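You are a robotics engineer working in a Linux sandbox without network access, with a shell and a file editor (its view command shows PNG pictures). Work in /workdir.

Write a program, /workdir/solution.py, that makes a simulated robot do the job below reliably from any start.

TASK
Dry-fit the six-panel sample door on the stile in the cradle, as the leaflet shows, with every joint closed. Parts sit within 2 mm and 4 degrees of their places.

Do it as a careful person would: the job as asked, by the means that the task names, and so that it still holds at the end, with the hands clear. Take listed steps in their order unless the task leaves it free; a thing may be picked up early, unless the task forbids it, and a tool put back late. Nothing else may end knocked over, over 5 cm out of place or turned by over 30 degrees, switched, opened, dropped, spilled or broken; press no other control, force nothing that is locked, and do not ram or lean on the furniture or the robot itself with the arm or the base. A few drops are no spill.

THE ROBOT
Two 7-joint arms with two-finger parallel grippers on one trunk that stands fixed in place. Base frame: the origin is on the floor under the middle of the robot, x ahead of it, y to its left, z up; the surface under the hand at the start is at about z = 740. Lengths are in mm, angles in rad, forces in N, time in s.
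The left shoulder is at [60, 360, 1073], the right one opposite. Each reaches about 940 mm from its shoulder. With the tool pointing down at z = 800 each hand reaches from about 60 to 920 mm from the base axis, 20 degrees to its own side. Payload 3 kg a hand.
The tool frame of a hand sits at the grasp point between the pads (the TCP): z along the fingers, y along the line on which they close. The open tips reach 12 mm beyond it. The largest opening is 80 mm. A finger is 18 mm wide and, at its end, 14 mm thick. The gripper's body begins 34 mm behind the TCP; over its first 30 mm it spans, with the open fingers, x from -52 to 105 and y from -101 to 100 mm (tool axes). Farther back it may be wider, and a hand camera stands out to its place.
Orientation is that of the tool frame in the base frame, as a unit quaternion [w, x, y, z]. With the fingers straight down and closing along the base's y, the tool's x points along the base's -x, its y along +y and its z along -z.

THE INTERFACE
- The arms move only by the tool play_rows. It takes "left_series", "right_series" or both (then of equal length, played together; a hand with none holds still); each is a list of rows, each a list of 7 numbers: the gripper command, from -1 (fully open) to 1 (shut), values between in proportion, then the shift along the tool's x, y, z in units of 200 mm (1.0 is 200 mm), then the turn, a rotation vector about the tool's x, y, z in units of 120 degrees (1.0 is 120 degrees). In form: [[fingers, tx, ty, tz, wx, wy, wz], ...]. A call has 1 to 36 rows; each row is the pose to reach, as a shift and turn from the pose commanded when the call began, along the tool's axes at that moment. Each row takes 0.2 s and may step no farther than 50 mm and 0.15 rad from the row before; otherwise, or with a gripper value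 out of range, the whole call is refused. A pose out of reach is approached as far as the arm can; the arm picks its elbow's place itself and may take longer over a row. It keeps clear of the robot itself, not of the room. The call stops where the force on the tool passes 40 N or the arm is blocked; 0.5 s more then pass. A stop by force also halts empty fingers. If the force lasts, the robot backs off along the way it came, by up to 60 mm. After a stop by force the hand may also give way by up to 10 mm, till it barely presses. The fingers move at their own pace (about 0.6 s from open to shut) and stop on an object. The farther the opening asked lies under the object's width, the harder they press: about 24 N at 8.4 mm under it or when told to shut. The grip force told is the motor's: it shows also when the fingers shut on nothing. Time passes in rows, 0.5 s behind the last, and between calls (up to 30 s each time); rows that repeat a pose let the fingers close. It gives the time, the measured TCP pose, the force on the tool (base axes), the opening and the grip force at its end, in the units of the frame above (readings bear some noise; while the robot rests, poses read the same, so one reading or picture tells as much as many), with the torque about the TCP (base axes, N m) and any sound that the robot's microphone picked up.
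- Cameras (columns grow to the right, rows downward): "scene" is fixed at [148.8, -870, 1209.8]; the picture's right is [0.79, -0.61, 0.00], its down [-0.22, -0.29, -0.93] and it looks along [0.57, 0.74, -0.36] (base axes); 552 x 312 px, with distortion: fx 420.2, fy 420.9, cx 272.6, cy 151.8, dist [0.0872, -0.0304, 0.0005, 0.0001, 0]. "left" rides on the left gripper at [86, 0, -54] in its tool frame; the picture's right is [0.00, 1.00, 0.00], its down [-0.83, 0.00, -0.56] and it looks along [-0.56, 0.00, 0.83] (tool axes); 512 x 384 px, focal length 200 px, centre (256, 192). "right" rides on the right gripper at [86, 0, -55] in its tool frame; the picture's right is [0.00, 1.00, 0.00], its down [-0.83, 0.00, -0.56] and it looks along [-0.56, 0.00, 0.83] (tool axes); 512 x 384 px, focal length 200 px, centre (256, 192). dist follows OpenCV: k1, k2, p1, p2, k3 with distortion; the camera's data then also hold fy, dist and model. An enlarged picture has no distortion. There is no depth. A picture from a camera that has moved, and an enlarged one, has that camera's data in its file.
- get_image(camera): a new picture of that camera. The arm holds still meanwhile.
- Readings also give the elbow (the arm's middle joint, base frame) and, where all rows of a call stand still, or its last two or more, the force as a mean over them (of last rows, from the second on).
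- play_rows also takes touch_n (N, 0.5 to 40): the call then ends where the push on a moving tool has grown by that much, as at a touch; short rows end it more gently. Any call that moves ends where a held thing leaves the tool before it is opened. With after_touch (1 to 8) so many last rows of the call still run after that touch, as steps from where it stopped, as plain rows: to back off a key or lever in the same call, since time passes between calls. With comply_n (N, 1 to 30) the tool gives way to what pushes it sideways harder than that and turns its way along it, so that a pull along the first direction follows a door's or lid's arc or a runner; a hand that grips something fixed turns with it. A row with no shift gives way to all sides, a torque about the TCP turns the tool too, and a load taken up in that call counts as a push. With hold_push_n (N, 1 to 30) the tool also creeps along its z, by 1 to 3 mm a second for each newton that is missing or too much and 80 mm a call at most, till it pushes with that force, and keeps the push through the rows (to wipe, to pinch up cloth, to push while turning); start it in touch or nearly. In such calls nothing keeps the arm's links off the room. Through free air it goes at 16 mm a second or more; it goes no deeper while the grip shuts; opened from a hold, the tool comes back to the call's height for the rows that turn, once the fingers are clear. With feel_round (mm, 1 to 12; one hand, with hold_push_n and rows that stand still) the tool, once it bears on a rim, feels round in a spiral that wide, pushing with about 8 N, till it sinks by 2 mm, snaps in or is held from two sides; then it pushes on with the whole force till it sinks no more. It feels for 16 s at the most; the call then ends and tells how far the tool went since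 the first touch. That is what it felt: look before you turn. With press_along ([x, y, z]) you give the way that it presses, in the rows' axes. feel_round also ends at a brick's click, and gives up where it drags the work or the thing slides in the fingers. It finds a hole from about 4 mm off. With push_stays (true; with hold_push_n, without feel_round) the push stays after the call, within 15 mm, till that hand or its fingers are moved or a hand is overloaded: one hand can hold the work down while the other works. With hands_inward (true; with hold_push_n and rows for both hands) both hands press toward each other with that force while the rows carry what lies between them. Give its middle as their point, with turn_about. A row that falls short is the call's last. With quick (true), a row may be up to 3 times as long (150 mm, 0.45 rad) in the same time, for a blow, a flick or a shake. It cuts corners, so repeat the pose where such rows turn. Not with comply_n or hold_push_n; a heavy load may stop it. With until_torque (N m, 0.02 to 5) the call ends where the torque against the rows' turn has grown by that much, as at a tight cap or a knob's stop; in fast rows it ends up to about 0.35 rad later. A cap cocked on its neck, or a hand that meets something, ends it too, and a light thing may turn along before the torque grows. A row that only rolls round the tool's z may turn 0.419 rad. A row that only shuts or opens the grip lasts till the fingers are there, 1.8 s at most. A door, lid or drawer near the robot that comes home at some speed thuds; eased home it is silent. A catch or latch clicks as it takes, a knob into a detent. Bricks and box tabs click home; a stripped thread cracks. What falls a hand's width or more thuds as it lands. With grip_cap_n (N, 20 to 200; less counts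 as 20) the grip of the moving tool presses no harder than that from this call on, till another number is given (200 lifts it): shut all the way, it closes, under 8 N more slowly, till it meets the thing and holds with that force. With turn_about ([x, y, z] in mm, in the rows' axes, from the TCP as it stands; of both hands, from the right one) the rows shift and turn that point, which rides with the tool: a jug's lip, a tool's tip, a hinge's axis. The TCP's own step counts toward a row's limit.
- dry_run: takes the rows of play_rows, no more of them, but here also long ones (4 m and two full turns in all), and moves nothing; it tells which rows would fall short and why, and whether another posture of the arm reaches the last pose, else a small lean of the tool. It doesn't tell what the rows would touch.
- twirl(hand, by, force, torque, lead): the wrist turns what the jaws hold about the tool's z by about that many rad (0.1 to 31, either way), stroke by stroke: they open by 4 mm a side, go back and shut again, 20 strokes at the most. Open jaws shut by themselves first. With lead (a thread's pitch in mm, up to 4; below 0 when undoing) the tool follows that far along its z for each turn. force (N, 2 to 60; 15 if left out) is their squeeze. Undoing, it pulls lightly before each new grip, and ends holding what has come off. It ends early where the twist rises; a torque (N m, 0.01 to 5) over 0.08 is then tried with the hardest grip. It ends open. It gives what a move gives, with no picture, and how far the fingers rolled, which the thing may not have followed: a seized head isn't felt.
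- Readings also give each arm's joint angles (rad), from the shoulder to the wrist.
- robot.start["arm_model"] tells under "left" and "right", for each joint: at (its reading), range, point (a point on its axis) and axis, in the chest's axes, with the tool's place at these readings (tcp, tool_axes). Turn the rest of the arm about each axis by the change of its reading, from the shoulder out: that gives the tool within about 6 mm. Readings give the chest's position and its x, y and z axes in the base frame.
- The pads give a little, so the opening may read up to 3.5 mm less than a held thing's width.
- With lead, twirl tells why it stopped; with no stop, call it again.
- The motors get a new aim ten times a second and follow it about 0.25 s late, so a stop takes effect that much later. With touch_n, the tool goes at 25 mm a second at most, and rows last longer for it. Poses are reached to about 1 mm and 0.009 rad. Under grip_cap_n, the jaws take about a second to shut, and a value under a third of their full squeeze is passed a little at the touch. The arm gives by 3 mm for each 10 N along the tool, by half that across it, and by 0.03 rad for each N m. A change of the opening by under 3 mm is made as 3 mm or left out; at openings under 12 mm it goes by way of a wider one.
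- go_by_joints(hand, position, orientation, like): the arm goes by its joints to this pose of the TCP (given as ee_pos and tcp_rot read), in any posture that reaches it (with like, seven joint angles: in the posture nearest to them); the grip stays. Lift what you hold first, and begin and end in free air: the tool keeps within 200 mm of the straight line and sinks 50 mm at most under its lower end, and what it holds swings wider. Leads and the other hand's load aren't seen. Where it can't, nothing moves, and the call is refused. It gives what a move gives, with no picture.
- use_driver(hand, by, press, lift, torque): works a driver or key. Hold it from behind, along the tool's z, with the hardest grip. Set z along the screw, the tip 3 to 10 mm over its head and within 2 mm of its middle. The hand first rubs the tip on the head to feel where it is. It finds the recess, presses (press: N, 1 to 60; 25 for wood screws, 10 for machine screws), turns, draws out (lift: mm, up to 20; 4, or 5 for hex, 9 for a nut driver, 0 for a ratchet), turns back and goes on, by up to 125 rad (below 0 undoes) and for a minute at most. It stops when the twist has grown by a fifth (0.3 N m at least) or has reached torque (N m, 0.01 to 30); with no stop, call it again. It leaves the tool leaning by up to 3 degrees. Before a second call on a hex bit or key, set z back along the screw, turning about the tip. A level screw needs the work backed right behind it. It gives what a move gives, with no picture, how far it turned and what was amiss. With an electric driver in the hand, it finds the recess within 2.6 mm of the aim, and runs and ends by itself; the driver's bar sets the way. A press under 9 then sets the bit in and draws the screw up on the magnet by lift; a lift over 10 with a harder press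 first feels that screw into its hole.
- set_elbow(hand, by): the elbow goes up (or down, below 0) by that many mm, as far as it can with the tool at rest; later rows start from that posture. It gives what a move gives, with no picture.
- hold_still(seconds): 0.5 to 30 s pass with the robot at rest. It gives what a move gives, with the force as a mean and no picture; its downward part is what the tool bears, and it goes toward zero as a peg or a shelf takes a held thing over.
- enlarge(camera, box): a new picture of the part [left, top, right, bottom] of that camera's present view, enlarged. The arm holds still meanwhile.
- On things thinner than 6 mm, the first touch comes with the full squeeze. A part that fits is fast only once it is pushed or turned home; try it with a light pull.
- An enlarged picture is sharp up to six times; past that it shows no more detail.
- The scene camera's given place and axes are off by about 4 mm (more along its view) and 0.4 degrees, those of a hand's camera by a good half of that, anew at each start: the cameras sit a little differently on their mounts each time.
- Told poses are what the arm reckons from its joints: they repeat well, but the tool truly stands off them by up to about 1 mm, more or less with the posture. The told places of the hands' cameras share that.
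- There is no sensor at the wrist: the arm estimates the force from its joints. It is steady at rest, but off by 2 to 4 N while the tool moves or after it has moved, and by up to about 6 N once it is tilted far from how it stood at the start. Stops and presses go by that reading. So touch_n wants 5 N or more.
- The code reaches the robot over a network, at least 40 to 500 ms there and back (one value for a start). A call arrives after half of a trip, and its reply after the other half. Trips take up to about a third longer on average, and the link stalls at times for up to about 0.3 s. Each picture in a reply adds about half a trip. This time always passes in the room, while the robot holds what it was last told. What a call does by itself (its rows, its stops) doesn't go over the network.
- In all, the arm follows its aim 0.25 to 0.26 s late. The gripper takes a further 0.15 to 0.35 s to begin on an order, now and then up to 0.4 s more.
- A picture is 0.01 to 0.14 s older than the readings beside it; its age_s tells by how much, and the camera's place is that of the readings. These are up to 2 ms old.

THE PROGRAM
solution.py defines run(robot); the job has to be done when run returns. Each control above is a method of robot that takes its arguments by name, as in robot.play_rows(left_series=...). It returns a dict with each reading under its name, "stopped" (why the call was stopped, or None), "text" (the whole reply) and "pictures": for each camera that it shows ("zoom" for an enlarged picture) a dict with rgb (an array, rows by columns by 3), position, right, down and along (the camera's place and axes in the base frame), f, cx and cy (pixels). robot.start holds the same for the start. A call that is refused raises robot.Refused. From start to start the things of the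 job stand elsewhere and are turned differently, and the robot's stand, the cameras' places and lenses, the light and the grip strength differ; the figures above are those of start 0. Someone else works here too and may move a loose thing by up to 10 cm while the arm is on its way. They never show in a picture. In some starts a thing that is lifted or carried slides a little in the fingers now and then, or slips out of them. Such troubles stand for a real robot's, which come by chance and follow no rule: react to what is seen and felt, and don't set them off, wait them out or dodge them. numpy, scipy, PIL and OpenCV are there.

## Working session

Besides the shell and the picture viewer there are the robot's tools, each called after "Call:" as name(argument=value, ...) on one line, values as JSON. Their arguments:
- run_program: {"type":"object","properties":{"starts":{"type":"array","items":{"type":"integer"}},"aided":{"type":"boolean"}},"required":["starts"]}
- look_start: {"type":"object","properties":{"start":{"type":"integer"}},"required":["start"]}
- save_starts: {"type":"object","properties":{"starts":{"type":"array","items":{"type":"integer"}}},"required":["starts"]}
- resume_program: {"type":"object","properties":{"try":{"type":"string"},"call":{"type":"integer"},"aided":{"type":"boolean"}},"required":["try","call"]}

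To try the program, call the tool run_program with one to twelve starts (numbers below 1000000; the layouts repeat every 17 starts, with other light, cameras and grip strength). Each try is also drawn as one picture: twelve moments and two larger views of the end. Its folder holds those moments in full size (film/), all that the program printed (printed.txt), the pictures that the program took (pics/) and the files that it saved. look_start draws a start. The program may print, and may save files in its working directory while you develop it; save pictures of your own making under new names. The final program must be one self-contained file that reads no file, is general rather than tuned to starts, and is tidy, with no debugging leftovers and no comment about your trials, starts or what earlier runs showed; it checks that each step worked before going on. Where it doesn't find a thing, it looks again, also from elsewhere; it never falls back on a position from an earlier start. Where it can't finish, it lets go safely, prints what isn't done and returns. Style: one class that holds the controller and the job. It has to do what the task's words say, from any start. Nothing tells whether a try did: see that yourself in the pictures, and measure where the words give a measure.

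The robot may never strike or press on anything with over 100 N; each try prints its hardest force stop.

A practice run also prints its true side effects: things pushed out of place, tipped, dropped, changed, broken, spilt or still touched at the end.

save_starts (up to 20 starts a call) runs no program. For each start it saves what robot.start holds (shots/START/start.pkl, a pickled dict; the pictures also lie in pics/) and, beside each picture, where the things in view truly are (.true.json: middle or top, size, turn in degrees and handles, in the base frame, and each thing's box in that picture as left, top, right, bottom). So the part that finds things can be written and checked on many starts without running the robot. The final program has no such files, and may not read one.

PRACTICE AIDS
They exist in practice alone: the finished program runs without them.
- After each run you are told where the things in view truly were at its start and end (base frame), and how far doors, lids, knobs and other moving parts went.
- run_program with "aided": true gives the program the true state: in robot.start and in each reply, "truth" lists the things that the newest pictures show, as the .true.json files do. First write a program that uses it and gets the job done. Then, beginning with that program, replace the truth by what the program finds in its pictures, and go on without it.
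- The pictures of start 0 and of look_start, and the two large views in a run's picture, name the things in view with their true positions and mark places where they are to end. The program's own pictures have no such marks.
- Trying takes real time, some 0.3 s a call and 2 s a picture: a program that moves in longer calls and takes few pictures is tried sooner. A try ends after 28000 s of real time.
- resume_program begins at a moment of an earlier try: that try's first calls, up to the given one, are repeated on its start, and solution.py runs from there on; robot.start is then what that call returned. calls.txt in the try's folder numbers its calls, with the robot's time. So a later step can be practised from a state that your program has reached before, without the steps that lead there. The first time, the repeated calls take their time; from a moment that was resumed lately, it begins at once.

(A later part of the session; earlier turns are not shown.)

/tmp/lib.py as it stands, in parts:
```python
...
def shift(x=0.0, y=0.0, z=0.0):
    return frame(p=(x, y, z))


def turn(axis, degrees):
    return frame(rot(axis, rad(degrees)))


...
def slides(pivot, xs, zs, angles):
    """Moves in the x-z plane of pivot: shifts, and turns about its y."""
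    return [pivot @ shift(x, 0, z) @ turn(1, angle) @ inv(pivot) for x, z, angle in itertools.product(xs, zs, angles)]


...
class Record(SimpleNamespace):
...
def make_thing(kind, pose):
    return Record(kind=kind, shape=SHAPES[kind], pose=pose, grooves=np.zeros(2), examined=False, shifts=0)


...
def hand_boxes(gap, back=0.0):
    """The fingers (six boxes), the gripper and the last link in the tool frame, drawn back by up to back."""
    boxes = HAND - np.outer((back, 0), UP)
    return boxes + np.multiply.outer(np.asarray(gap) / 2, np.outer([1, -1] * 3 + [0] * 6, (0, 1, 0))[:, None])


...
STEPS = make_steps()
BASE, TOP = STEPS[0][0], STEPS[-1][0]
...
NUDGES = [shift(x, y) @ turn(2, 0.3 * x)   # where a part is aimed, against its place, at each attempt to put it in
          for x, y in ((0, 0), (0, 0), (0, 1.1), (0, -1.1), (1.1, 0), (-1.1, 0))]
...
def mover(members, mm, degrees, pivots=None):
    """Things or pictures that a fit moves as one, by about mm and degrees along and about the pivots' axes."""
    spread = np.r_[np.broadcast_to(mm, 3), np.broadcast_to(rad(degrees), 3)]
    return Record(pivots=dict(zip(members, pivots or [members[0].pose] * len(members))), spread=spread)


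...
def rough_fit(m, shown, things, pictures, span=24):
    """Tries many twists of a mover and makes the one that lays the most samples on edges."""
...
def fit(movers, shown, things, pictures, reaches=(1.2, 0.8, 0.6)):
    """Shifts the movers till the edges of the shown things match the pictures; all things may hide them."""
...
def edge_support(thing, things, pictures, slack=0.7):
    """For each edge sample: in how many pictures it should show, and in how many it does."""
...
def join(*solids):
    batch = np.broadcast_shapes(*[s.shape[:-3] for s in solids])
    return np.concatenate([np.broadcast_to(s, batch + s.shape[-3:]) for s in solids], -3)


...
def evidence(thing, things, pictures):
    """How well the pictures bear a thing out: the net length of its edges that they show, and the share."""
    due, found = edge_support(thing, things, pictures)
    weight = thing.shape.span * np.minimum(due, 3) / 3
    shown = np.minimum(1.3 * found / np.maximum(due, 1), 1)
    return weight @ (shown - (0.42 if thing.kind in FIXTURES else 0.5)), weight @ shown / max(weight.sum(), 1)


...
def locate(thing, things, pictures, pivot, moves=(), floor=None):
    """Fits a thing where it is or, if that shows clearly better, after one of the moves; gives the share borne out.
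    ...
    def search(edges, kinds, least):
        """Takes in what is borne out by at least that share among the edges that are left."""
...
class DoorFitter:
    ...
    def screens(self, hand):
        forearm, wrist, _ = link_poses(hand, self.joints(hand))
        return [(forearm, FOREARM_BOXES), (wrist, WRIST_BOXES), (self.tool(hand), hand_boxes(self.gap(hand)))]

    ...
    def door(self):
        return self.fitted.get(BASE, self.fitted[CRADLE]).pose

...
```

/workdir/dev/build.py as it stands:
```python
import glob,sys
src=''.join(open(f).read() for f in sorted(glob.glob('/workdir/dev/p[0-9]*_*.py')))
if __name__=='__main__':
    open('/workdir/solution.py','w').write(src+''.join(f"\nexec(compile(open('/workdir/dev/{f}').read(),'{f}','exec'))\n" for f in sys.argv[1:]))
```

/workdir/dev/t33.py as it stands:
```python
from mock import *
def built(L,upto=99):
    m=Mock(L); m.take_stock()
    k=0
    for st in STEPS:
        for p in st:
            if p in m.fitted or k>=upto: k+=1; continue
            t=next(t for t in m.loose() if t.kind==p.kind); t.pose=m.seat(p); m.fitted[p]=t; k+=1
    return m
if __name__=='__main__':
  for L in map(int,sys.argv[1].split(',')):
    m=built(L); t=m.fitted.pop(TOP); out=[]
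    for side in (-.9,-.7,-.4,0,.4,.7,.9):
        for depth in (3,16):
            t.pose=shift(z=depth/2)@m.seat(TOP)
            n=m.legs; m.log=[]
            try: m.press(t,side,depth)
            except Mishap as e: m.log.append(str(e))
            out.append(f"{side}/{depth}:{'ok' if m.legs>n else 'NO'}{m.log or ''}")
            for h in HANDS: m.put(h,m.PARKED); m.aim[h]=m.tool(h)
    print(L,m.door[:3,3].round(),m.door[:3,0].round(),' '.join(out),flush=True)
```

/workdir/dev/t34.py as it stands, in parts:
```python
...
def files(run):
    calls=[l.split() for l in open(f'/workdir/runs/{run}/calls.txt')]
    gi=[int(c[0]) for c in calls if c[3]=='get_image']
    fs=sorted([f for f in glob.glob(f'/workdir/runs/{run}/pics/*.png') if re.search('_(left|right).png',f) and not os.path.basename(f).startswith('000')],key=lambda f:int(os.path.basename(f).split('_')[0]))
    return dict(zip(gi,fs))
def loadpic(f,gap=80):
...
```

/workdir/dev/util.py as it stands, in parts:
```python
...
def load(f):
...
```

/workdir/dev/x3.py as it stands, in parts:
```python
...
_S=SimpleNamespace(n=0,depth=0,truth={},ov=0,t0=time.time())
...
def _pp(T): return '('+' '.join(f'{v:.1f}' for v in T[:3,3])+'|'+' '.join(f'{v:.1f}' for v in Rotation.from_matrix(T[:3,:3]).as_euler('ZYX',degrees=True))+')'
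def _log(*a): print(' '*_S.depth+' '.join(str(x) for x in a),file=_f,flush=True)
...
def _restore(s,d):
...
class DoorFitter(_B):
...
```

```bash
cd /workdir && ls runs/029_start108 runs/029_start108/film; head -3 runs/029_start108/calls.txt; sed -n '2285,2300p' runs/029_start108/calls.txt; python3 - <<'E'
from PIL import Image
import glob
fs=sorted(glob.glob('runs/029_start108/pics/000_*.png')); print(fs)
ims=[Image.open(f).convert('RGB') for f in fs]
W=Image.new('RGB',(sum(i.width for i in ims),max(i.height for i in ims)));x=0
for i in ims: W.paste(i,(x,0)); x+=i.width
W.save('/tmp/a.png')
E
ls runs/029_start108/pics | head -20
```

```text
runs/029_start108:
calls.txt
film
film.png
log.txt
ov
pics
printed.txt
solution.py
st

runs/029_start108/film:
00_0s.png
01_46s.png
02_119s.png
03_239s.png
04_379s.png
05_578s.png
06_794s.png
07_983s.png
08_1209s.png
09_1651s.png
10_2032s.png
11_2419s.png
1 2.2 s go_by_joints
2 3.8 s go_by_joints
3 5.1 s go_by_joints
2285 2292.0 s enlarge
2286 2292.2 s enlarge
2287 2292.3 s enlarge
2288 2293.5 s play_rows
2289 2294.5 s play_rows
2290 2295.5 s play_rows
2291 2297.5 s play_rows
2292 2299.9 s play_rows
2293 2301.7 s play_rows
2294 2303.1 s play_rows
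2295 2304.9 s go_by_joints
2296 2306.5 s go_by_joints
2297 2308.5 s play_rows
2298 2310.7 s go_by_joints
2299 2312.9 s go_by_joints
2300 2315.0 s go_by_joints
[]
2373_right.json
2373_right.png
2374_zoom.json
2374_zoom.png
2375_zoom.json
2375_zoom.png
2376_zoom.json
2376_zoom.png
2377_zoom.json
2377_zoom.png
2380_right.json
2380_right.png
2381_zoom.json
2381_zoom.png
2382_zoom.json
2382_zoom.png
2383_zoom.json
2383_zoom.png
2384_zoom.json
2384_zoom.pngTraceback (most recent call last):
  File "<stdin>", line 5, in <module>
ValueError: max() iterable argument is empty
```

View /workdir/runs/029_start108/film.png

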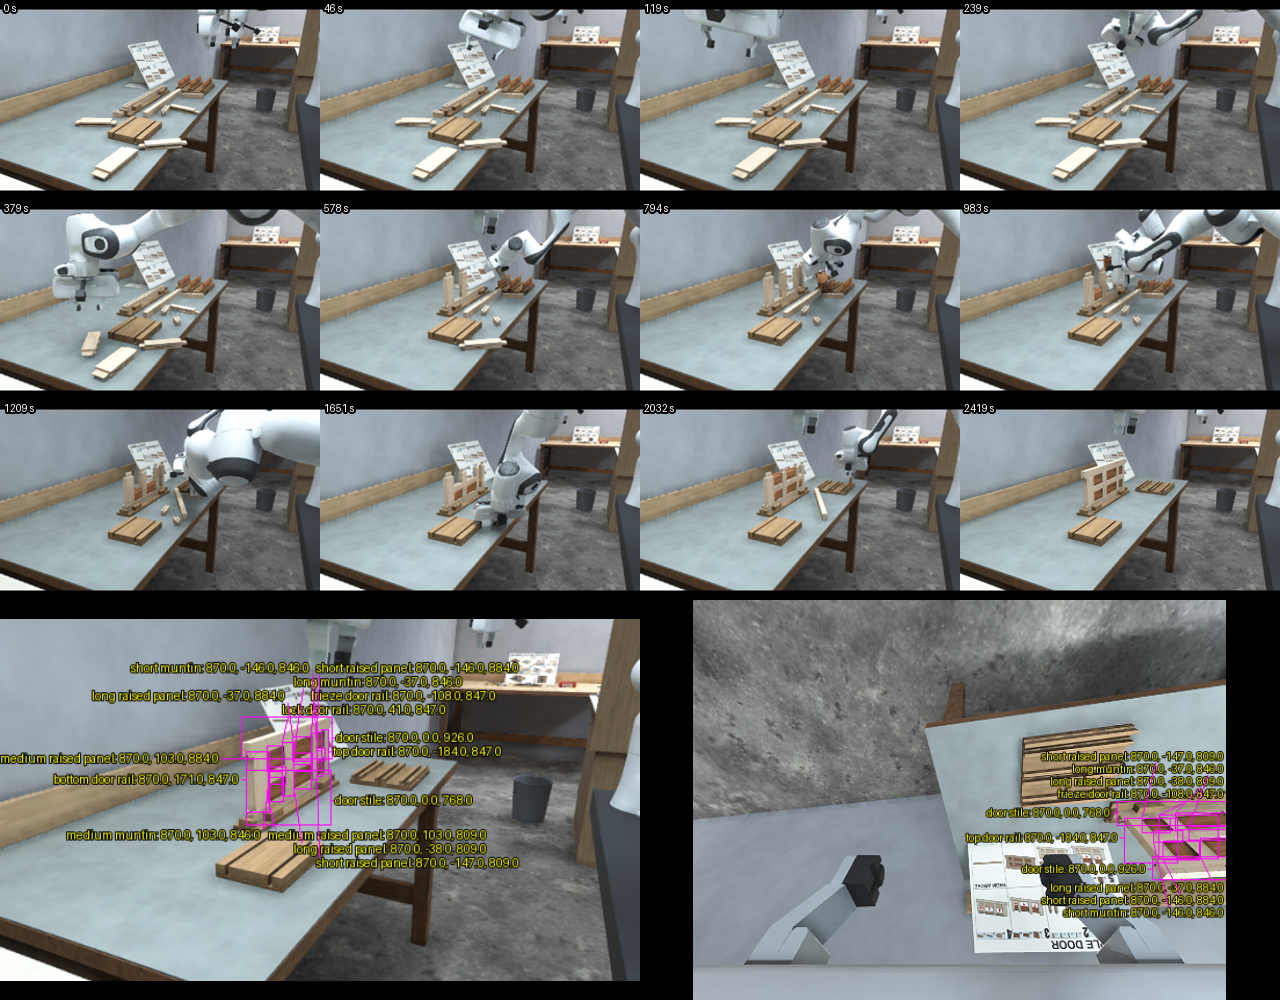

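```bash
cd /workdir/dev && cat > xr.py <<'E'
# practice only: once the door stands, takes the top stile off again and refits it with a wrong first aim
import glob
_init=DoorFitter.__init__
def __init__(s,robot):
    try: _init(s,robot)
    except SystemExit:
        _restore(s,pickle.load(open('/workdir/dev/s108.pkl','rb'))); s.opening['right']=42.0
        s.mount={h[1]:v[1] for h,v in pickle.load(open(glob.glob('/workdir/runs/029_start108/st/at_*')[0],'rb'))['rest']['mount'][1]}
DoorFitter.__init__=__init__
_A,_Bn=shift(y=1.2)@turn(2,-.65),shift(y=1.2)@turn(2,.65)
_CASES={108:[(1,_A),(0,_A),(0,_Bn),(1,_Bn)],103:[(0,_A),(1,_Bn)],107:[(0,_Bn),(1,_A)],109:[(0,shift(x=2.8)),(1,_A)],102:[(0,_A),(1,_A)],106:[(0,_Bn),(1,_Bn)]}[int(os.getcwd().split('start')[-1])]
_S.case=None; _S.blind=False; CAP=6000
_ins,_ho,_run,_fin=DoorFitter.insert,DoorFitter.height_over,DoorFitter.run,DoorFitter.finish
def insert(s,h,t,p,f):
    if p is TOP and _S.case: _S.blind,NUDGES[0]=_S.case
    n=_S.n; _S.used=False
    try: return _ins(s,h,t,p,f)
    finally:
        if _S.used: _S.case=None; t.shifts=0
        _S.blind=False; NUDGES[0]=np.eye(4)
def height_over(s,p,t):
    r=_ho(s,p,t)
    if p is TOP and s.held and sys._getframe(1).f_code.co_name=='takes_tenons':
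        _S.used=True; _log('HEIGHT',r,'blind' if _S.blind else '')
        if _S.blind: return 14.
    return r
def run_(s):
    DoorFitter.finish=lambda s:None
    _run(s)
    for _S.case in _CASES:
        if TOP not in s.fitted: break
        _log('SOUND case',_S.case[0],_pp(_S.case[1]))
        t=s.fitted.pop(TOP); t.shifts=6; _run(s)
    _fin(s)
DoorFitter.insert,DoorFitter.height_over,DoorFitter.run=insert,height_over,run_
E
python3 build.py x3.py xr.py; python3 - <<'E'
import pickle,glob
print(pickle.load(open(glob.glob('/workdir/runs/029_start108/st/at_*')[0],'rb'))['rest']['mount'])
E
```

```text
('D', [(('V', 'right'), ('V', array([[-2.68817845e-03, -8.27464081e-01, -5.61512215e-01,
         8.43812660e+01],
       [ 9.99995885e-01, -2.78718669e-03, -6.80075168e-04,
        -1.24474403e+00],
       [-1.00230160e-03, -5.61511732e-01,  8.27468168e-01,
        -5.64311985e+01],
       [ 0.00000000e+00,  0.00000000e+00,  0.00000000e+00,
         1.00000000e+00]]))), (('V', 'left'), ('V', array([[-1.40820933e-03, -8.28441042e-01, -5.60074510e-01,
         8.25462468e+01],
       [ 9.99998293e-01, -4.96866464e-04, -1.77937460e-03,
         1.75414075e+00],
       [ 1.19582471e-03, -5.60076060e-01,  8.28440328e-01,
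        -5.11837378e+01],
       [ 0.00000000e+00,  0.00000000e+00,  0.00000000e+00,
         1.00000000e+00]])))])
```

Call:
resume_program(try="028_start108", call=2294, aided=true)

```text
start 108: the program ran to its end; ended at 3127 s after 960 calls; force stops 0; side effects: none; picture: runs/030_start108/film.png
truly, at the start (base frame, mm): door stile middle [765.0, 0.0, 756.0], turned -90.0 degrees; bottom door rail middle [672.0, 555.0, 751.0], turned 177.0 degrees; lock door rail middle [918.0, 352.0, 751.0], turned -67.0 degrees; frieze door rail middle [591.0, 401.0, 751.0], turned 125.0 degrees; top door rail middle [651.0, 50.0, 751.0], turned -96.0 degrees; medium raised panel middle [715.0, -295.0, 779.0], turned -90.0 degrees; medium raised panel middle [715.0, -415.0, 779.0], turned -90.0 degrees; medium muntin middle [713.0, 108.0, 753.0], turned 100.0 degrees; long raised panel middle [640.0, -310.0, 779.0], turned -90.0 degrees; long raised panel middle [790.0, -400.0, 779.0], turned -90.0 degrees; long muntin middle [671.0, -169.0, 753.0], turned -163.0 degrees; short raised panel middle [640.0, -430.0, 779.0], turned -90.0 degrees; short raised panel middle [790.0, -280.0, 779.0], turned -90.0 degrees; short muntin middle [883.0, 241.0, 753.0], turned -178.0 degrees; door stile middle [870.0, 0.0, 768.0], turned -90.0 degrees; panel holder middle [715.0, -355.0, 754.0], turned -90.0 degrees
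truly, at the end (base frame, mm): door stile middle [870.0, 0.0, 926.0], turned -90.0 degrees; bottom door rail middle [870.0, 171.0, 847.0], turned -90.0 degrees; lock door rail middle [870.0, 41.0, 847.0], turned 90.0 degrees; frieze door rail middle [870.0, -108.0, 847.0], turned -90.0 degrees; top door rail middle [748.0, -202.0, 755.0], turned -172.0 degrees; medium raised panel middle [870.0, 103.0, 884.0], turned -90.0 degrees; medium raised panel middle [870.0, 103.0, 809.0], turned 90.0 degrees; medium muntin middle [870.0, 103.0, 846.0], turned -90.0 degrees; long raised panel middle [870.0, -36.0, 884.0], turned 90.0 degrees; long raised panel middle [870.0, -37.0, 809.0], turned -90.0 degrees; long muntin middle [870.0, -36.0, 846.0], turned 90.0 degrees; short raised panel middle [871.0, -149.0, 884.0], turned 90.0 degrees; short raised panel middle [871.0, -147.0, 809.0], turned 90.0 degrees; short muntin middle [871.0, -148.0, 846.0], turned -89.0 degrees; door stile middle [870.0, 0.0, 768.0], turned -90.0 degrees
Trouble: the left hand fell short.
Trouble: the left hand fell short.
Trouble: the left hand fell short.
Trouble: the left hand fell short.
The door is fitted.
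```

```bash
cd /workdir && cut -c1-230 runs/030_start108/log.txt
```

```text
== call 0 t=2303 real=3 fitted=14
SEAT_HOME stile from 23.9
 see stile (870.3 -0.7 926.2|-89.9 0.1 -178.9) [true [870.0, 0.0, 926.0] y-90.0 t180] d 0.8/1.1 cam 0.9 1.8 sh0.98 ov1,2 0s
SOUND case 1 (0.0 1.2 0.0|-0.7 0.0 0.0)
== call 19 t=2317 real=19 fitted=14
PICK_UP left stile ax1 at[-90.   0.  -8.] z[-0.  -0.5 -0.9] c5.1 lean10
 see stile (870.5 -0.6 926.2|-90.1 -0.2 -179.9) [true [870.0, 0.0, 926.0] y-90.0 t180] d 0.8/0.2 cam 1.0 sh0.93 ov3 0s
 CLOSE_ON left stile
  #30 play_rows left {'touch_n': 10} F [1.3, 0.3, -1.4] [869.8  91.2 936.5] 
 DRAW_OUT left to 4.9
MISHAP the left hand fell short 
== call 37 t=2341 real=41 fitted=14
HAND_OVER left stile ax2 at[ 0. 14.  0.] z[-0. -1.  0.] c6.2
 see stile (741.0 39.3 900.3|-25.5 -24.9 120.5) [true [742.0, 39.0, 900.0] y-26.0 t117] d 1.3/0.9 cam 0.8 1.0 sh1.00 ov4,5 0s
 CLOSE_ON right stile
  #59 play_rows right {'touch_n': 10} F [1.8, -0.5, 1.3] [731.9  34.3 913.1] 
 LET_GO left gap21.7 grip45 F[0.9, -1.0, -3.9]
== call 74 t=2377 real=99 fitted=14
INSERT right stile ax2 at[ 0. 14.  0.] z[ 1. -0. -0.] c2.1 rel12
 #84 play_rows right {'touch_n': 9} F [3.1, -2.4, 0.4] [851.6  -0.5 951.4] 
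 see stile (869.4 -1.2 950.2|-88.5 -0.0 -179.7) [true [869.0, 0.0, 950.0] y-89.0 t180] d 1.3/0.7 cam 1.2 1.7 1.0 sh0.95 ov6,7,8 0s
 see stile (868.9 0.6 950.7|-89.7 0.2 179.5) [true [869.0, 1.0, 951.0] y-90.0 t179] d 1.2/0.1 cam 0.7 1.8 0.9 sh0.93 ov9,10,11 0s
 #143 play_rows right {'touch_n': 9} F [1.9, -5.4, 3.3] [850.9   0.8 942.1] 
 see stile (869.3 1.2 941.7|-89.3 1.6 -179.6) [true [869.0, 1.0, 942.0] y-89.0 t178] d 0.9/0.8 cam 0.5 2.3 0.9 sh0.95 ov12,13,14 0s
 HEIGHT 21.512834097486007 blind
 #168 play_rows right {'touch_n': 9} F [4.2, -2.9, 6.9] [850.9   1.1 938.9] 
 LET_GO right gap31.1 grip45 F[4.2, -2.9, 6.9]
 SEAT_HOME stile from 12.8
  see stile (870.0 -0.8 926.5|-89.8 0.2 -178.5) [true [870.0, 0.0, 926.0] y-90.0 t180] d 1.0/1.6 cam 1.3 1.7 sh0.99 ov15,16 0s
SOUND case 0 (0.0 1.2 0.0|-0.7 0.0 0.0)
== call 192 t=2471 real=240 fitted=14
PICK_UP left stile ax1 at[-90.   0.  -8.] z[-0.  -0.5 -0.9] c5.2 lean10
 see stile (870.5 -0.3 926.5|-89.9 0.3 -179.9) [true [870.0, 0.0, 926.0] y-90.0 t180] d 0.5/0.5 cam 1.3 sh0.94 ov17 0s
 CLOSE_ON left stile
  #204 play_rows left {'touch_n': 10} F [0.7, -0.8, -0.6] [869.3  91.  938. ] 
 DRAW_OUT left to 5.6
MISHAP the left hand fell short 
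== call 211 t=2494 real=265 fitted=14
HAND_OVER left stile ax2 at[ 0. 14.  0.] z[-0. -1.  0.] c6.2
 SOUND heard: thud
 see stile (742.1 38.7 900.1|-24.1 -25.6 119.8) [true [743.0, 38.0, 900.0] y-24.0 t116] d 2.2/0.7 cam 0.6 0.8 sh0.98 ov18,19 0s
 CLOSE_ON right stile
  #233 play_rows right {'touch_n': 10} F [1.7, -1.0, 1.5] [732.7  33.3 913.2] 
 LET_GO left gap21.7 grip45 F[1.9, -1.9, -1.9]
== call 248 t=2533 real=326 fitted=14
INSERT right stile ax2 at[ 0. 14.  0.] z[ 1. -0. -0.] c2.1 rel12
 #259 play_rows right {'touch_n': 9} F [2.5, -2.7, 0.0] [851.8  -0.1 951.1] 
 see stile (868.1 1.9 951.1|-89.0 0.6 179.9) [true [868.0, 1.0, 951.0] y-89.0 t179] d 1.7/0.3 cam 0.6 0.9 0.6 sh0.96 ov20,21,22 0s
 see stile (868.8 -0.8 951.6|-88.9 -0.2 -179.8) [true [869.0, -1.0, 952.0] y-89.0 t179] d 0.5/0.5 cam 0.7 1.0 0.9 sh0.94 ov23,24,25 0s
 see stile (868.7 -0.3 951.6|-89.2 0.2 179.8) [true [868.0, 0.0, 951.0] y-89.0 t179] d 0.2/0.2 cam 0.4 0.8 0.3 sh0.97 ov26,27,28 0s
 #345 play_rows right {'touch_n': 9} F [3.7, -2.7, -0.4] [852.   -0.3 940.3] 
 see stile (869.0 0.2 939.9|-89.3 -0.1 179.7) [true [868.0, 1.0, 940.0] y-89.0 t179] d 0.1/0.3 cam 1.7 0.6 0.8 sh0.95 ov29,30,31 0s
 HEIGHT 14.124638632985011 
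 #370 play_rows right {'touch_n': 9} F [1.6, -1.6, -0.3] [852.3  -0.2 938.9] 
 LET_GO right gap31.1 grip45 F[1.6, -1.6, -0.3]
 SEAT_HOME stile from 12.9
  see stile (870.4 -0.6 926.3|-89.8 0.1 -179.3) [true [870.0, 0.0, 926.0] y-90.0 t180] d 0.8/0.7 cam 1.0 1.0 sh0.96 ov32,33 0s
SOUND case 0 (0.0 1.2 0.0|0.7 0.0 0.0)
== call 393 t=2648 real=505 fitted=14
PICK_UP left stile ax1 at[-90.   0.  -8.] z[-0.  -0.5 -0.9] c5.1 lean10
 see stile (870.3 -0.3 926.4|-90.1 -0.2 -179.9) [true [870.0, 0.0, 926.0] y-90.0 t180] d 0.4/0.2 cam 1.2 sh0.92 ov34 0s
 CLOSE_ON left stile
  #404 play_rows left {'touch_n': 10} F [1.5, 0.6, -1.6] [869.8  91.5 937.2] 
 DRAW_OUT left to 4.8
MISHAP the left hand fell short 
== call 408 t=2666 real=526 fitted=14
HAND_OVER left stile ax2 at[ 0. 14.  0.] z[-0. -1.  0.] c6.2
 see stile (742.6 37.5 900.2|-26.0 -24.7 121.0) [true [742.0, 38.0, 899.0] y-26.0 t117] d 2.6/1.2 cam 1.3 0.9 sh0.99 ov35,36 0s
 CLOSE_ON right stile
  #430 play_rows right {'touch_n': 10} F [1.4, -0.7, 1.2] [732.7  31.5 913.8] 
 LET_GO left gap21.7 grip45 F[1.1, -2.2, -3.2]
== call 445 t=2705 real=588 fitted=14
INSERT right stile ax2 at[ 0. 14.  0.] z[ 1.  0. -0.] c2.1 rel12
 #456 play_rows right {'touch_n': 9} F [4.1, -0.7, 1.3] [852.1   0.2 951.2] 
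 see stile (869.9 2.0 950.5|-90.6 0.1 -180.0) [true [870.0, 2.0, 950.0] y-91.0 t179] d 1.7/0.5 cam 1.3 0.2 0.5 sh0.96 ov37,38,39 0s
 see stile (868.1 0.5 952.0|-90.5 0.2 179.8) [true [868.0, 1.0, 952.0] y-91.0 t179] d 1.1/0.4 cam 1.1 0.9 0.3 sh0.96 ov40,41,42 0s
 see stile (869.2 -0.2 951.5|-91.1 -0.1 -179.4) [true [869.0, 0.0, 951.0] y-91.0 t180] d 0.8/0.3 cam 1.4 0.7 0.2 sh0.96 ov43,44,45 0s
 #542 play_rows right {'touch_n': 9} F [3.0, -2.7, 5.8] [851.1  -0.9 944.1] 
 see stile (869.7 1.1 944.0|-91.1 -1.1 -179.3) [true [869.0, 0.0, 944.0] y-91.0 t179] d 1.6/0.2 cam 1.3 0.7 0.5 sh0.98 ov46,47,48 0s
 DRAW_OUT right to 31.0
 see stile (869.7 -0.6 951.2|-90.5 0.1 -179.9) [true [869.0, -1.0, 951.0] y-90.0 t180] d 0.4/0.2 cam 1.2 0.6 0.4 sh0.93 ov49,50,51 0s
 #597 play_rows right {'touch_n': 9} F [3.9, -4.2, -0.5] [851.9  -1.3 940.6] 
 see stile (870.4 0.4 940.2|-89.9 -0.2 -180.0) [true [870.0, 0.0, 940.0] y-90.0 t179] d 0.5/0.1 cam 1.0 1.4 1.2 sh0.94 ov52,53,54 0s
 HEIGHT 14.512792891619483 
 #622 play_rows right {'touch_n': 9} F [3.8, -2.1, -0.2] [852.6  -0.8 938.9] 
 LET_GO right gap31.1 grip44 F[3.8, -2.1, -0.2]
 SEAT_HOME stile from 12.5
  see stile (870.6 0.8 926.6|-90.3 -0.0 -179.0) [true [870.0, 0.0, 926.0] y-90.0 t180] d 0.7/1.0 cam 0.9 0.9 sh0.98 ov55,56 0s
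SOUND case 1 (0.0 1.2 0.0|0.7 0.0 0.0)
== call 646 t=2862 real=844 fitted=14
PICK_UP left stile ax1 at[-90.   0.  -8.] z[-0.  -0.5 -0.9] c5.2 lean10
 see stile (870.3 0.4 926.7|-90.0 -0.0 -179.8) [true [870.0, 0.0, 926.0] y-90.0 t180] d 0.4/0.2 cam 1.5 sh0.97 ov57 0s
 CLOSE_ON left stile
  #657 play_rows left {'touch_n': 10} F [-0.1, -0.4, 1.2] [869.   91.6 937. ] 
 DRAW_OUT left to 4.4
MISHAP the left hand fell short 
== call 664 t=2885 real=872 fitted=14
HAND_OVER left stile ax2 at[ 0. 14.  0.] z[-0. -1.  0.] c6.2
 see stile (742.5 37.9 900.8|-25.5 -24.9 120.2) [true [743.0, 38.0, 901.0] y-26.0 t117] d 1.8/0.8 cam 0.7 0.9 sh0.99 ov58,59 0s
 CLOSE_ON right stile
  #686 play_rows right {'touch_n': 10} F [1.9, -0.6, 1.1] [732.8  33.  914.7] 
 LET_GO left gap21.7 grip45 F[-0.9, -1.4, -3.0]
== call 701 t=2922 real=934 fitted=14
INSERT right stile ax2 at[ 0. 14.  0.] z[ 1.  0. -0.] c2.1 rel12
 #713 play_rows right {'touch_n': 9} F [3.8, -1.9, -1.2] [851.3   0.1 951.2] 
 see stile (868.8 -0.5 951.1|-89.7 0.3 -179.1) [true [869.0, 0.0, 951.0] y-90.0 t180] d 0.6/1.1 cam 1.4 1.4 0.7 sh0.92 ov60,61,62 0s
 see stile (870.1 0.6 950.3|-90.8 -0.3 179.9) [true [870.0, 1.0, 950.0] y-91.0 t179] d 0.9/0.3 cam 0.8 0.4 0.6 sh0.94 ov63,64,65 0s
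 see stile (868.8 -0.3 951.4|-90.7 0.1 179.6) [true [869.0, 0.0, 951.0] y-91.0 t179] d 0.7/0.4 cam 0.8 1.1 0.9 sh0.95 ov66,67,68 0s
 #799 play_rows right {'touch_n': 9} F [2.1, -2.6, 5.0] [851.3   1.4 943.3] 
 see stile (868.7 0.1 943.3|-90.7 -1.3 -179.4) [true [869.0, 0.0, 943.0] y-91.0 t178] d 1.1/0.4 cam 1.0 1.4 0.5 sh0.93 ov69,70,71 0s
 DRAW_OUT right to 31.0
 see stile (870.0 -0.8 951.7|-91.0 -0.1 -179.9) [true [870.0, 0.0, 952.0] y-91.0 t180] d 0.9/0.1 cam 0.3 1.5 0.5 sh0.93 ov72,73,74 0s
 see stile (870.5 0.6 951.7|-89.9 0.2 179.9) [true [870.0, 1.0, 951.0] y-90.0 t179] d 0.4/0.4 cam 0.6 0.7 0.9 sh0.96 ov75,76,77 1s
 see stile (870.8 0.7 950.7|-90.3 -0.1 179.9) [true [871.0, 1.0, 951.0] y-90.0 t179] d 1.1/0.2 cam 0.6 0.9 0.8 sh0.94 ov78,79,80 0s
 #907 play_rows right {'touch_n': 9} F [3.6, -3.3, -1.6] [853.2   2.1 940.6] 
 see stile (871.1 0.6 940.9|-89.8 0.1 -179.8) [true [870.0, 1.0, 941.0] y-90.0 t180] d 0.7/0.1 cam 0.5 0.3 0.4 sh0.96 ov81,82,83 0s
 HEIGHT 14.894399829528766 blind
 #932 play_rows right {'touch_n': 9} F [2.7, -3.7, -0.5] [852.8   1.  938.3] 
 LET_GO right gap31.1 grip45 F[2.7, -3.7, -0.5]
 SEAT_HOME stile from 12.0
  see stile (870.6 -0.4 926.6|-89.8 0.2 -179.1) [true [870.0, 0.0, 926.0] y-90.0 t180] d 0.7/1.0 cam 0.9 0.1 sh0.97 ov84,85 0s
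END real 1217 cpu 35 MB 192
```

```bash
cd /workdir/dev && export OMP_NUM_THREADS=1 && cat > t41.py <<'E'
from t34 import *
def pics(run):
    return sorted([f for f in glob.glob(f'/workdir/runs/{run}/pics/*.png') if re.search('_(left|right).png',f) and not os.path.basename(f).startswith('000')],key=lambda f:int(os.path.basename(f).split('_')[0]))
def check(run,L,fs,height=0,gaps=None):
    m=built(L); t=m.fitted.pop(TOP); t.pose=shift(z=height)@t.pose
    P=[loadpic(f,g) for f,g in zip(fs,gaps or [80]*9)]
    if gaps:
        for p in P[:-1]: p.screens.append((P[-1].tool,hand_boxes(gaps[-1])))
    for p in P:
        c=mover([p],1.5,.3); rough_fit(c,list(m.fitted.values()),m.things,[p]); fit([c],list(m.fitted.values()),m.things,[p])
    locate(t,m.things,P,m.door@shift(z=158),slides(m.door@shift(z=158),(0,),(-11,0),(0,)))
    out=[]
    for r in [m.fitted[p] for p in [BASE]+STEPS[1]]:
        cover=edge_support(r,m.things,P)[0].clip(0,2).mean()
        trial=make_thing(r.kind,r.pose); sh=locate(trial,[x for x in m.things if x is not r],P,r.pose)
        out.append(f'{evidence(r,m.things,P)[1]:.2f}/{sh:.2f}({cover:.1f})')
    print(run,' '.join(out),flush=True)
for n in (100,101,102,103,104,105,106,107,109):
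    run=('027' if n<105 else '028')+f'_start{n}'; F=pics(run)
    check(run+' end ',n%17,F[-2:]); check(run+' gate',n%17,F[-5:-2],25,[80,80,22])
F=pics('030_start108'); print(len(F))
check('030 first',6,F[:2]); check('030 end (top rail gone)',6,F[-2:]); check('030 gate (gone)',6,F[-5:-2],14,[80,80,32])
E
python3 t41.py
```

```text
027_start100 end  0.83/0.86(0.3) 0.96/0.96(0.2) 0.90/0.89(0.5) 0.88/0.95(0.4) 0.73/0.72(0.3)
027_start100 gate 0.70/0.76(0.4) 0.82/0.86(0.4) 0.89/0.91(0.7) 0.80/0.90(0.4) 0.71/0.75(0.5)
027_start101 end  0.86/0.89(0.4) 0.87/0.93(0.3) 0.96/0.97(0.5) 0.87/0.88(0.4) 0.92/0.92(0.3)
027_start101 gate 0.65/0.72(0.5) 0.77/0.82(0.8) 0.75/0.73(0.7) 0.85/0.85(0.7) 0.95/0.95(0.3)
027_start102 end  0.95/0.97(0.3) 0.97/0.98(0.3) 0.94/0.94(0.5) 0.80/0.92(0.4) 0.86/0.89(0.3)
027_start102 gate 0.81/0.82(0.4) 0.74/0.78(0.5) 0.83/0.86(0.7) 0.78/0.86(0.6) 0.89/0.90(0.7)
027_start103 end  0.92/0.93(0.3) 0.95/0.94(0.3) 0.96/0.98(0.5) 0.93/0.93(0.4) 0.90/0.91(0.3)
027_start103 gate 0.82/0.89(0.4) 0.87/0.92(0.4) 0.93/0.93(0.7) 0.90/0.91(0.6) 0.91/0.93(0.5)
027_start104 end  0.87/0.89(0.3) 0.98/0.98(0.3) 0.95/0.95(0.5) 0.86/0.91(0.4) 0.84/0.90(0.3)
027_start104 gate 0.73/0.85(0.3) 0.73/0.93(0.4) 0.87/0.92(0.6) 0.91/0.91(0.4) 0.81/0.83(0.6)
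028_start105 end  0.89/0.91(0.3) 0.86/0.89(0.3) 0.89/0.93(0.5) 0.87/0.91(0.4) 0.83/0.87(0.3)
028_start105 gate 0.88/0.90(0.3) 0.85/0.91(0.4) 0.91/0.92(0.5) 0.94/0.96(0.6) 0.93/0.93(0.5)
028_start106 end  0.89/0.91(0.3) 0.95/0.93(0.3) 0.73/0.96(0.5) 0.77/0.93(0.3) 0.44/0.86(0.3)
028_start106 gate 0.74/0.78(0.3) 0.91/0.91(0.4) 0.90/0.93(0.5) 0.93/0.91(0.5) 0.87/0.91(0.7)
028_start107 end  0.90/0.93(0.3) 0.63/0.90(0.3) 0.85/0.96(0.5) 0.82/0.81(0.4) 0.89/0.90(0.3)
028_start107 gate 0.78/0.82(0.4) 0.74/0.82(0.4) 0.87/0.90(0.7) 0.83/0.84(0.6) 0.76/0.77(0.5)
028_start109 end  0.94/0.95(0.3) 0.88/0.90(0.3) 0.92/0.93(0.5) 0.84/0.87(0.4) 0.76/0.78(0.3)
028_start109 gate 0.83/0.87(0.4) 0.83/0.90(0.4) 0.89/0.92(0.7) 0.87/0.91(0.6) 0.90/0.93(0.5)
93
030 first 0.95/0.97(0.3) 0.98/0.98(0.2) 0.98/0.97(0.4) 0.99/0.98(0.2) 0.94/0.94(0.3)
030 end (top rail gone) 0.98/0.99(0.3) 0.97/0.97(0.3) 0.97/0.97(0.5) 0.90/0.94(0.4) 0.24/0.47(0.3)
030 gate (gone) 0.88/0.86(0.2) 0.90/0.90(0.4) 0.93/0.89(0.4) 0.84/0.87(0.2) 0.15/0.37(0.3)
```

```bash
cd /workdir; ls; ls dev | head -100; wc -l dev/p?_*.py; md5sum dev/final1.py
```

```text
data
dev
lst.py
pics
runs
shots
solution.py
start0
PACK
__pycache__
bak1
bak2
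base.py
base2.py
build.py
data.py
ed.py
final1.py
kin.py
lg.sh
meas.py
mock.py
mont.py
p1_geom.py
p2_shapes.py
p3_vision.py
p4_arm.py
p4b_grasps.py
p5_find.py
p6_motion.py
p7_look.py
p8_plan.py
p9_act.py
runmock.sh
s108.pkl
t1.py
t10.py
t11.py
t12.py
t13.py
t14.py
t15.py
t16.py
t17.py
t18.py
t19.py
t2.py
t20.py
t21.py
t22.py
t23.py
t24.py
t25.py
t26.py
t27.py
t28.py
t29.py
t3.py
t30.py
t31.py
t32.py
t33.py
t34.py
t35.py
t36.py
t37.py
t38.py
t39.py
t4.py
t40.py
t41.py
t5.py
t6.py
t7.py
t8.py
t9.py
t_cal.py
top.py
util.py
x1.py
x2.py
x3.py
xa.py
xb.py
xd.py
xr.py
    96 dev/p1_geom.py
   185 dev/p2_shapes.py
   177 dev/p3_vision.py
   110 dev/p4_arm.py
   355 dev/p5_find.py
   232 dev/p6_motion.py
   225 dev/p7_look.py
   203 dev/p8_plan.py
   485 dev/p9_act.py
  2068 total
afda3455067e659f287be0aef08ea49b  dev/final1.py
```

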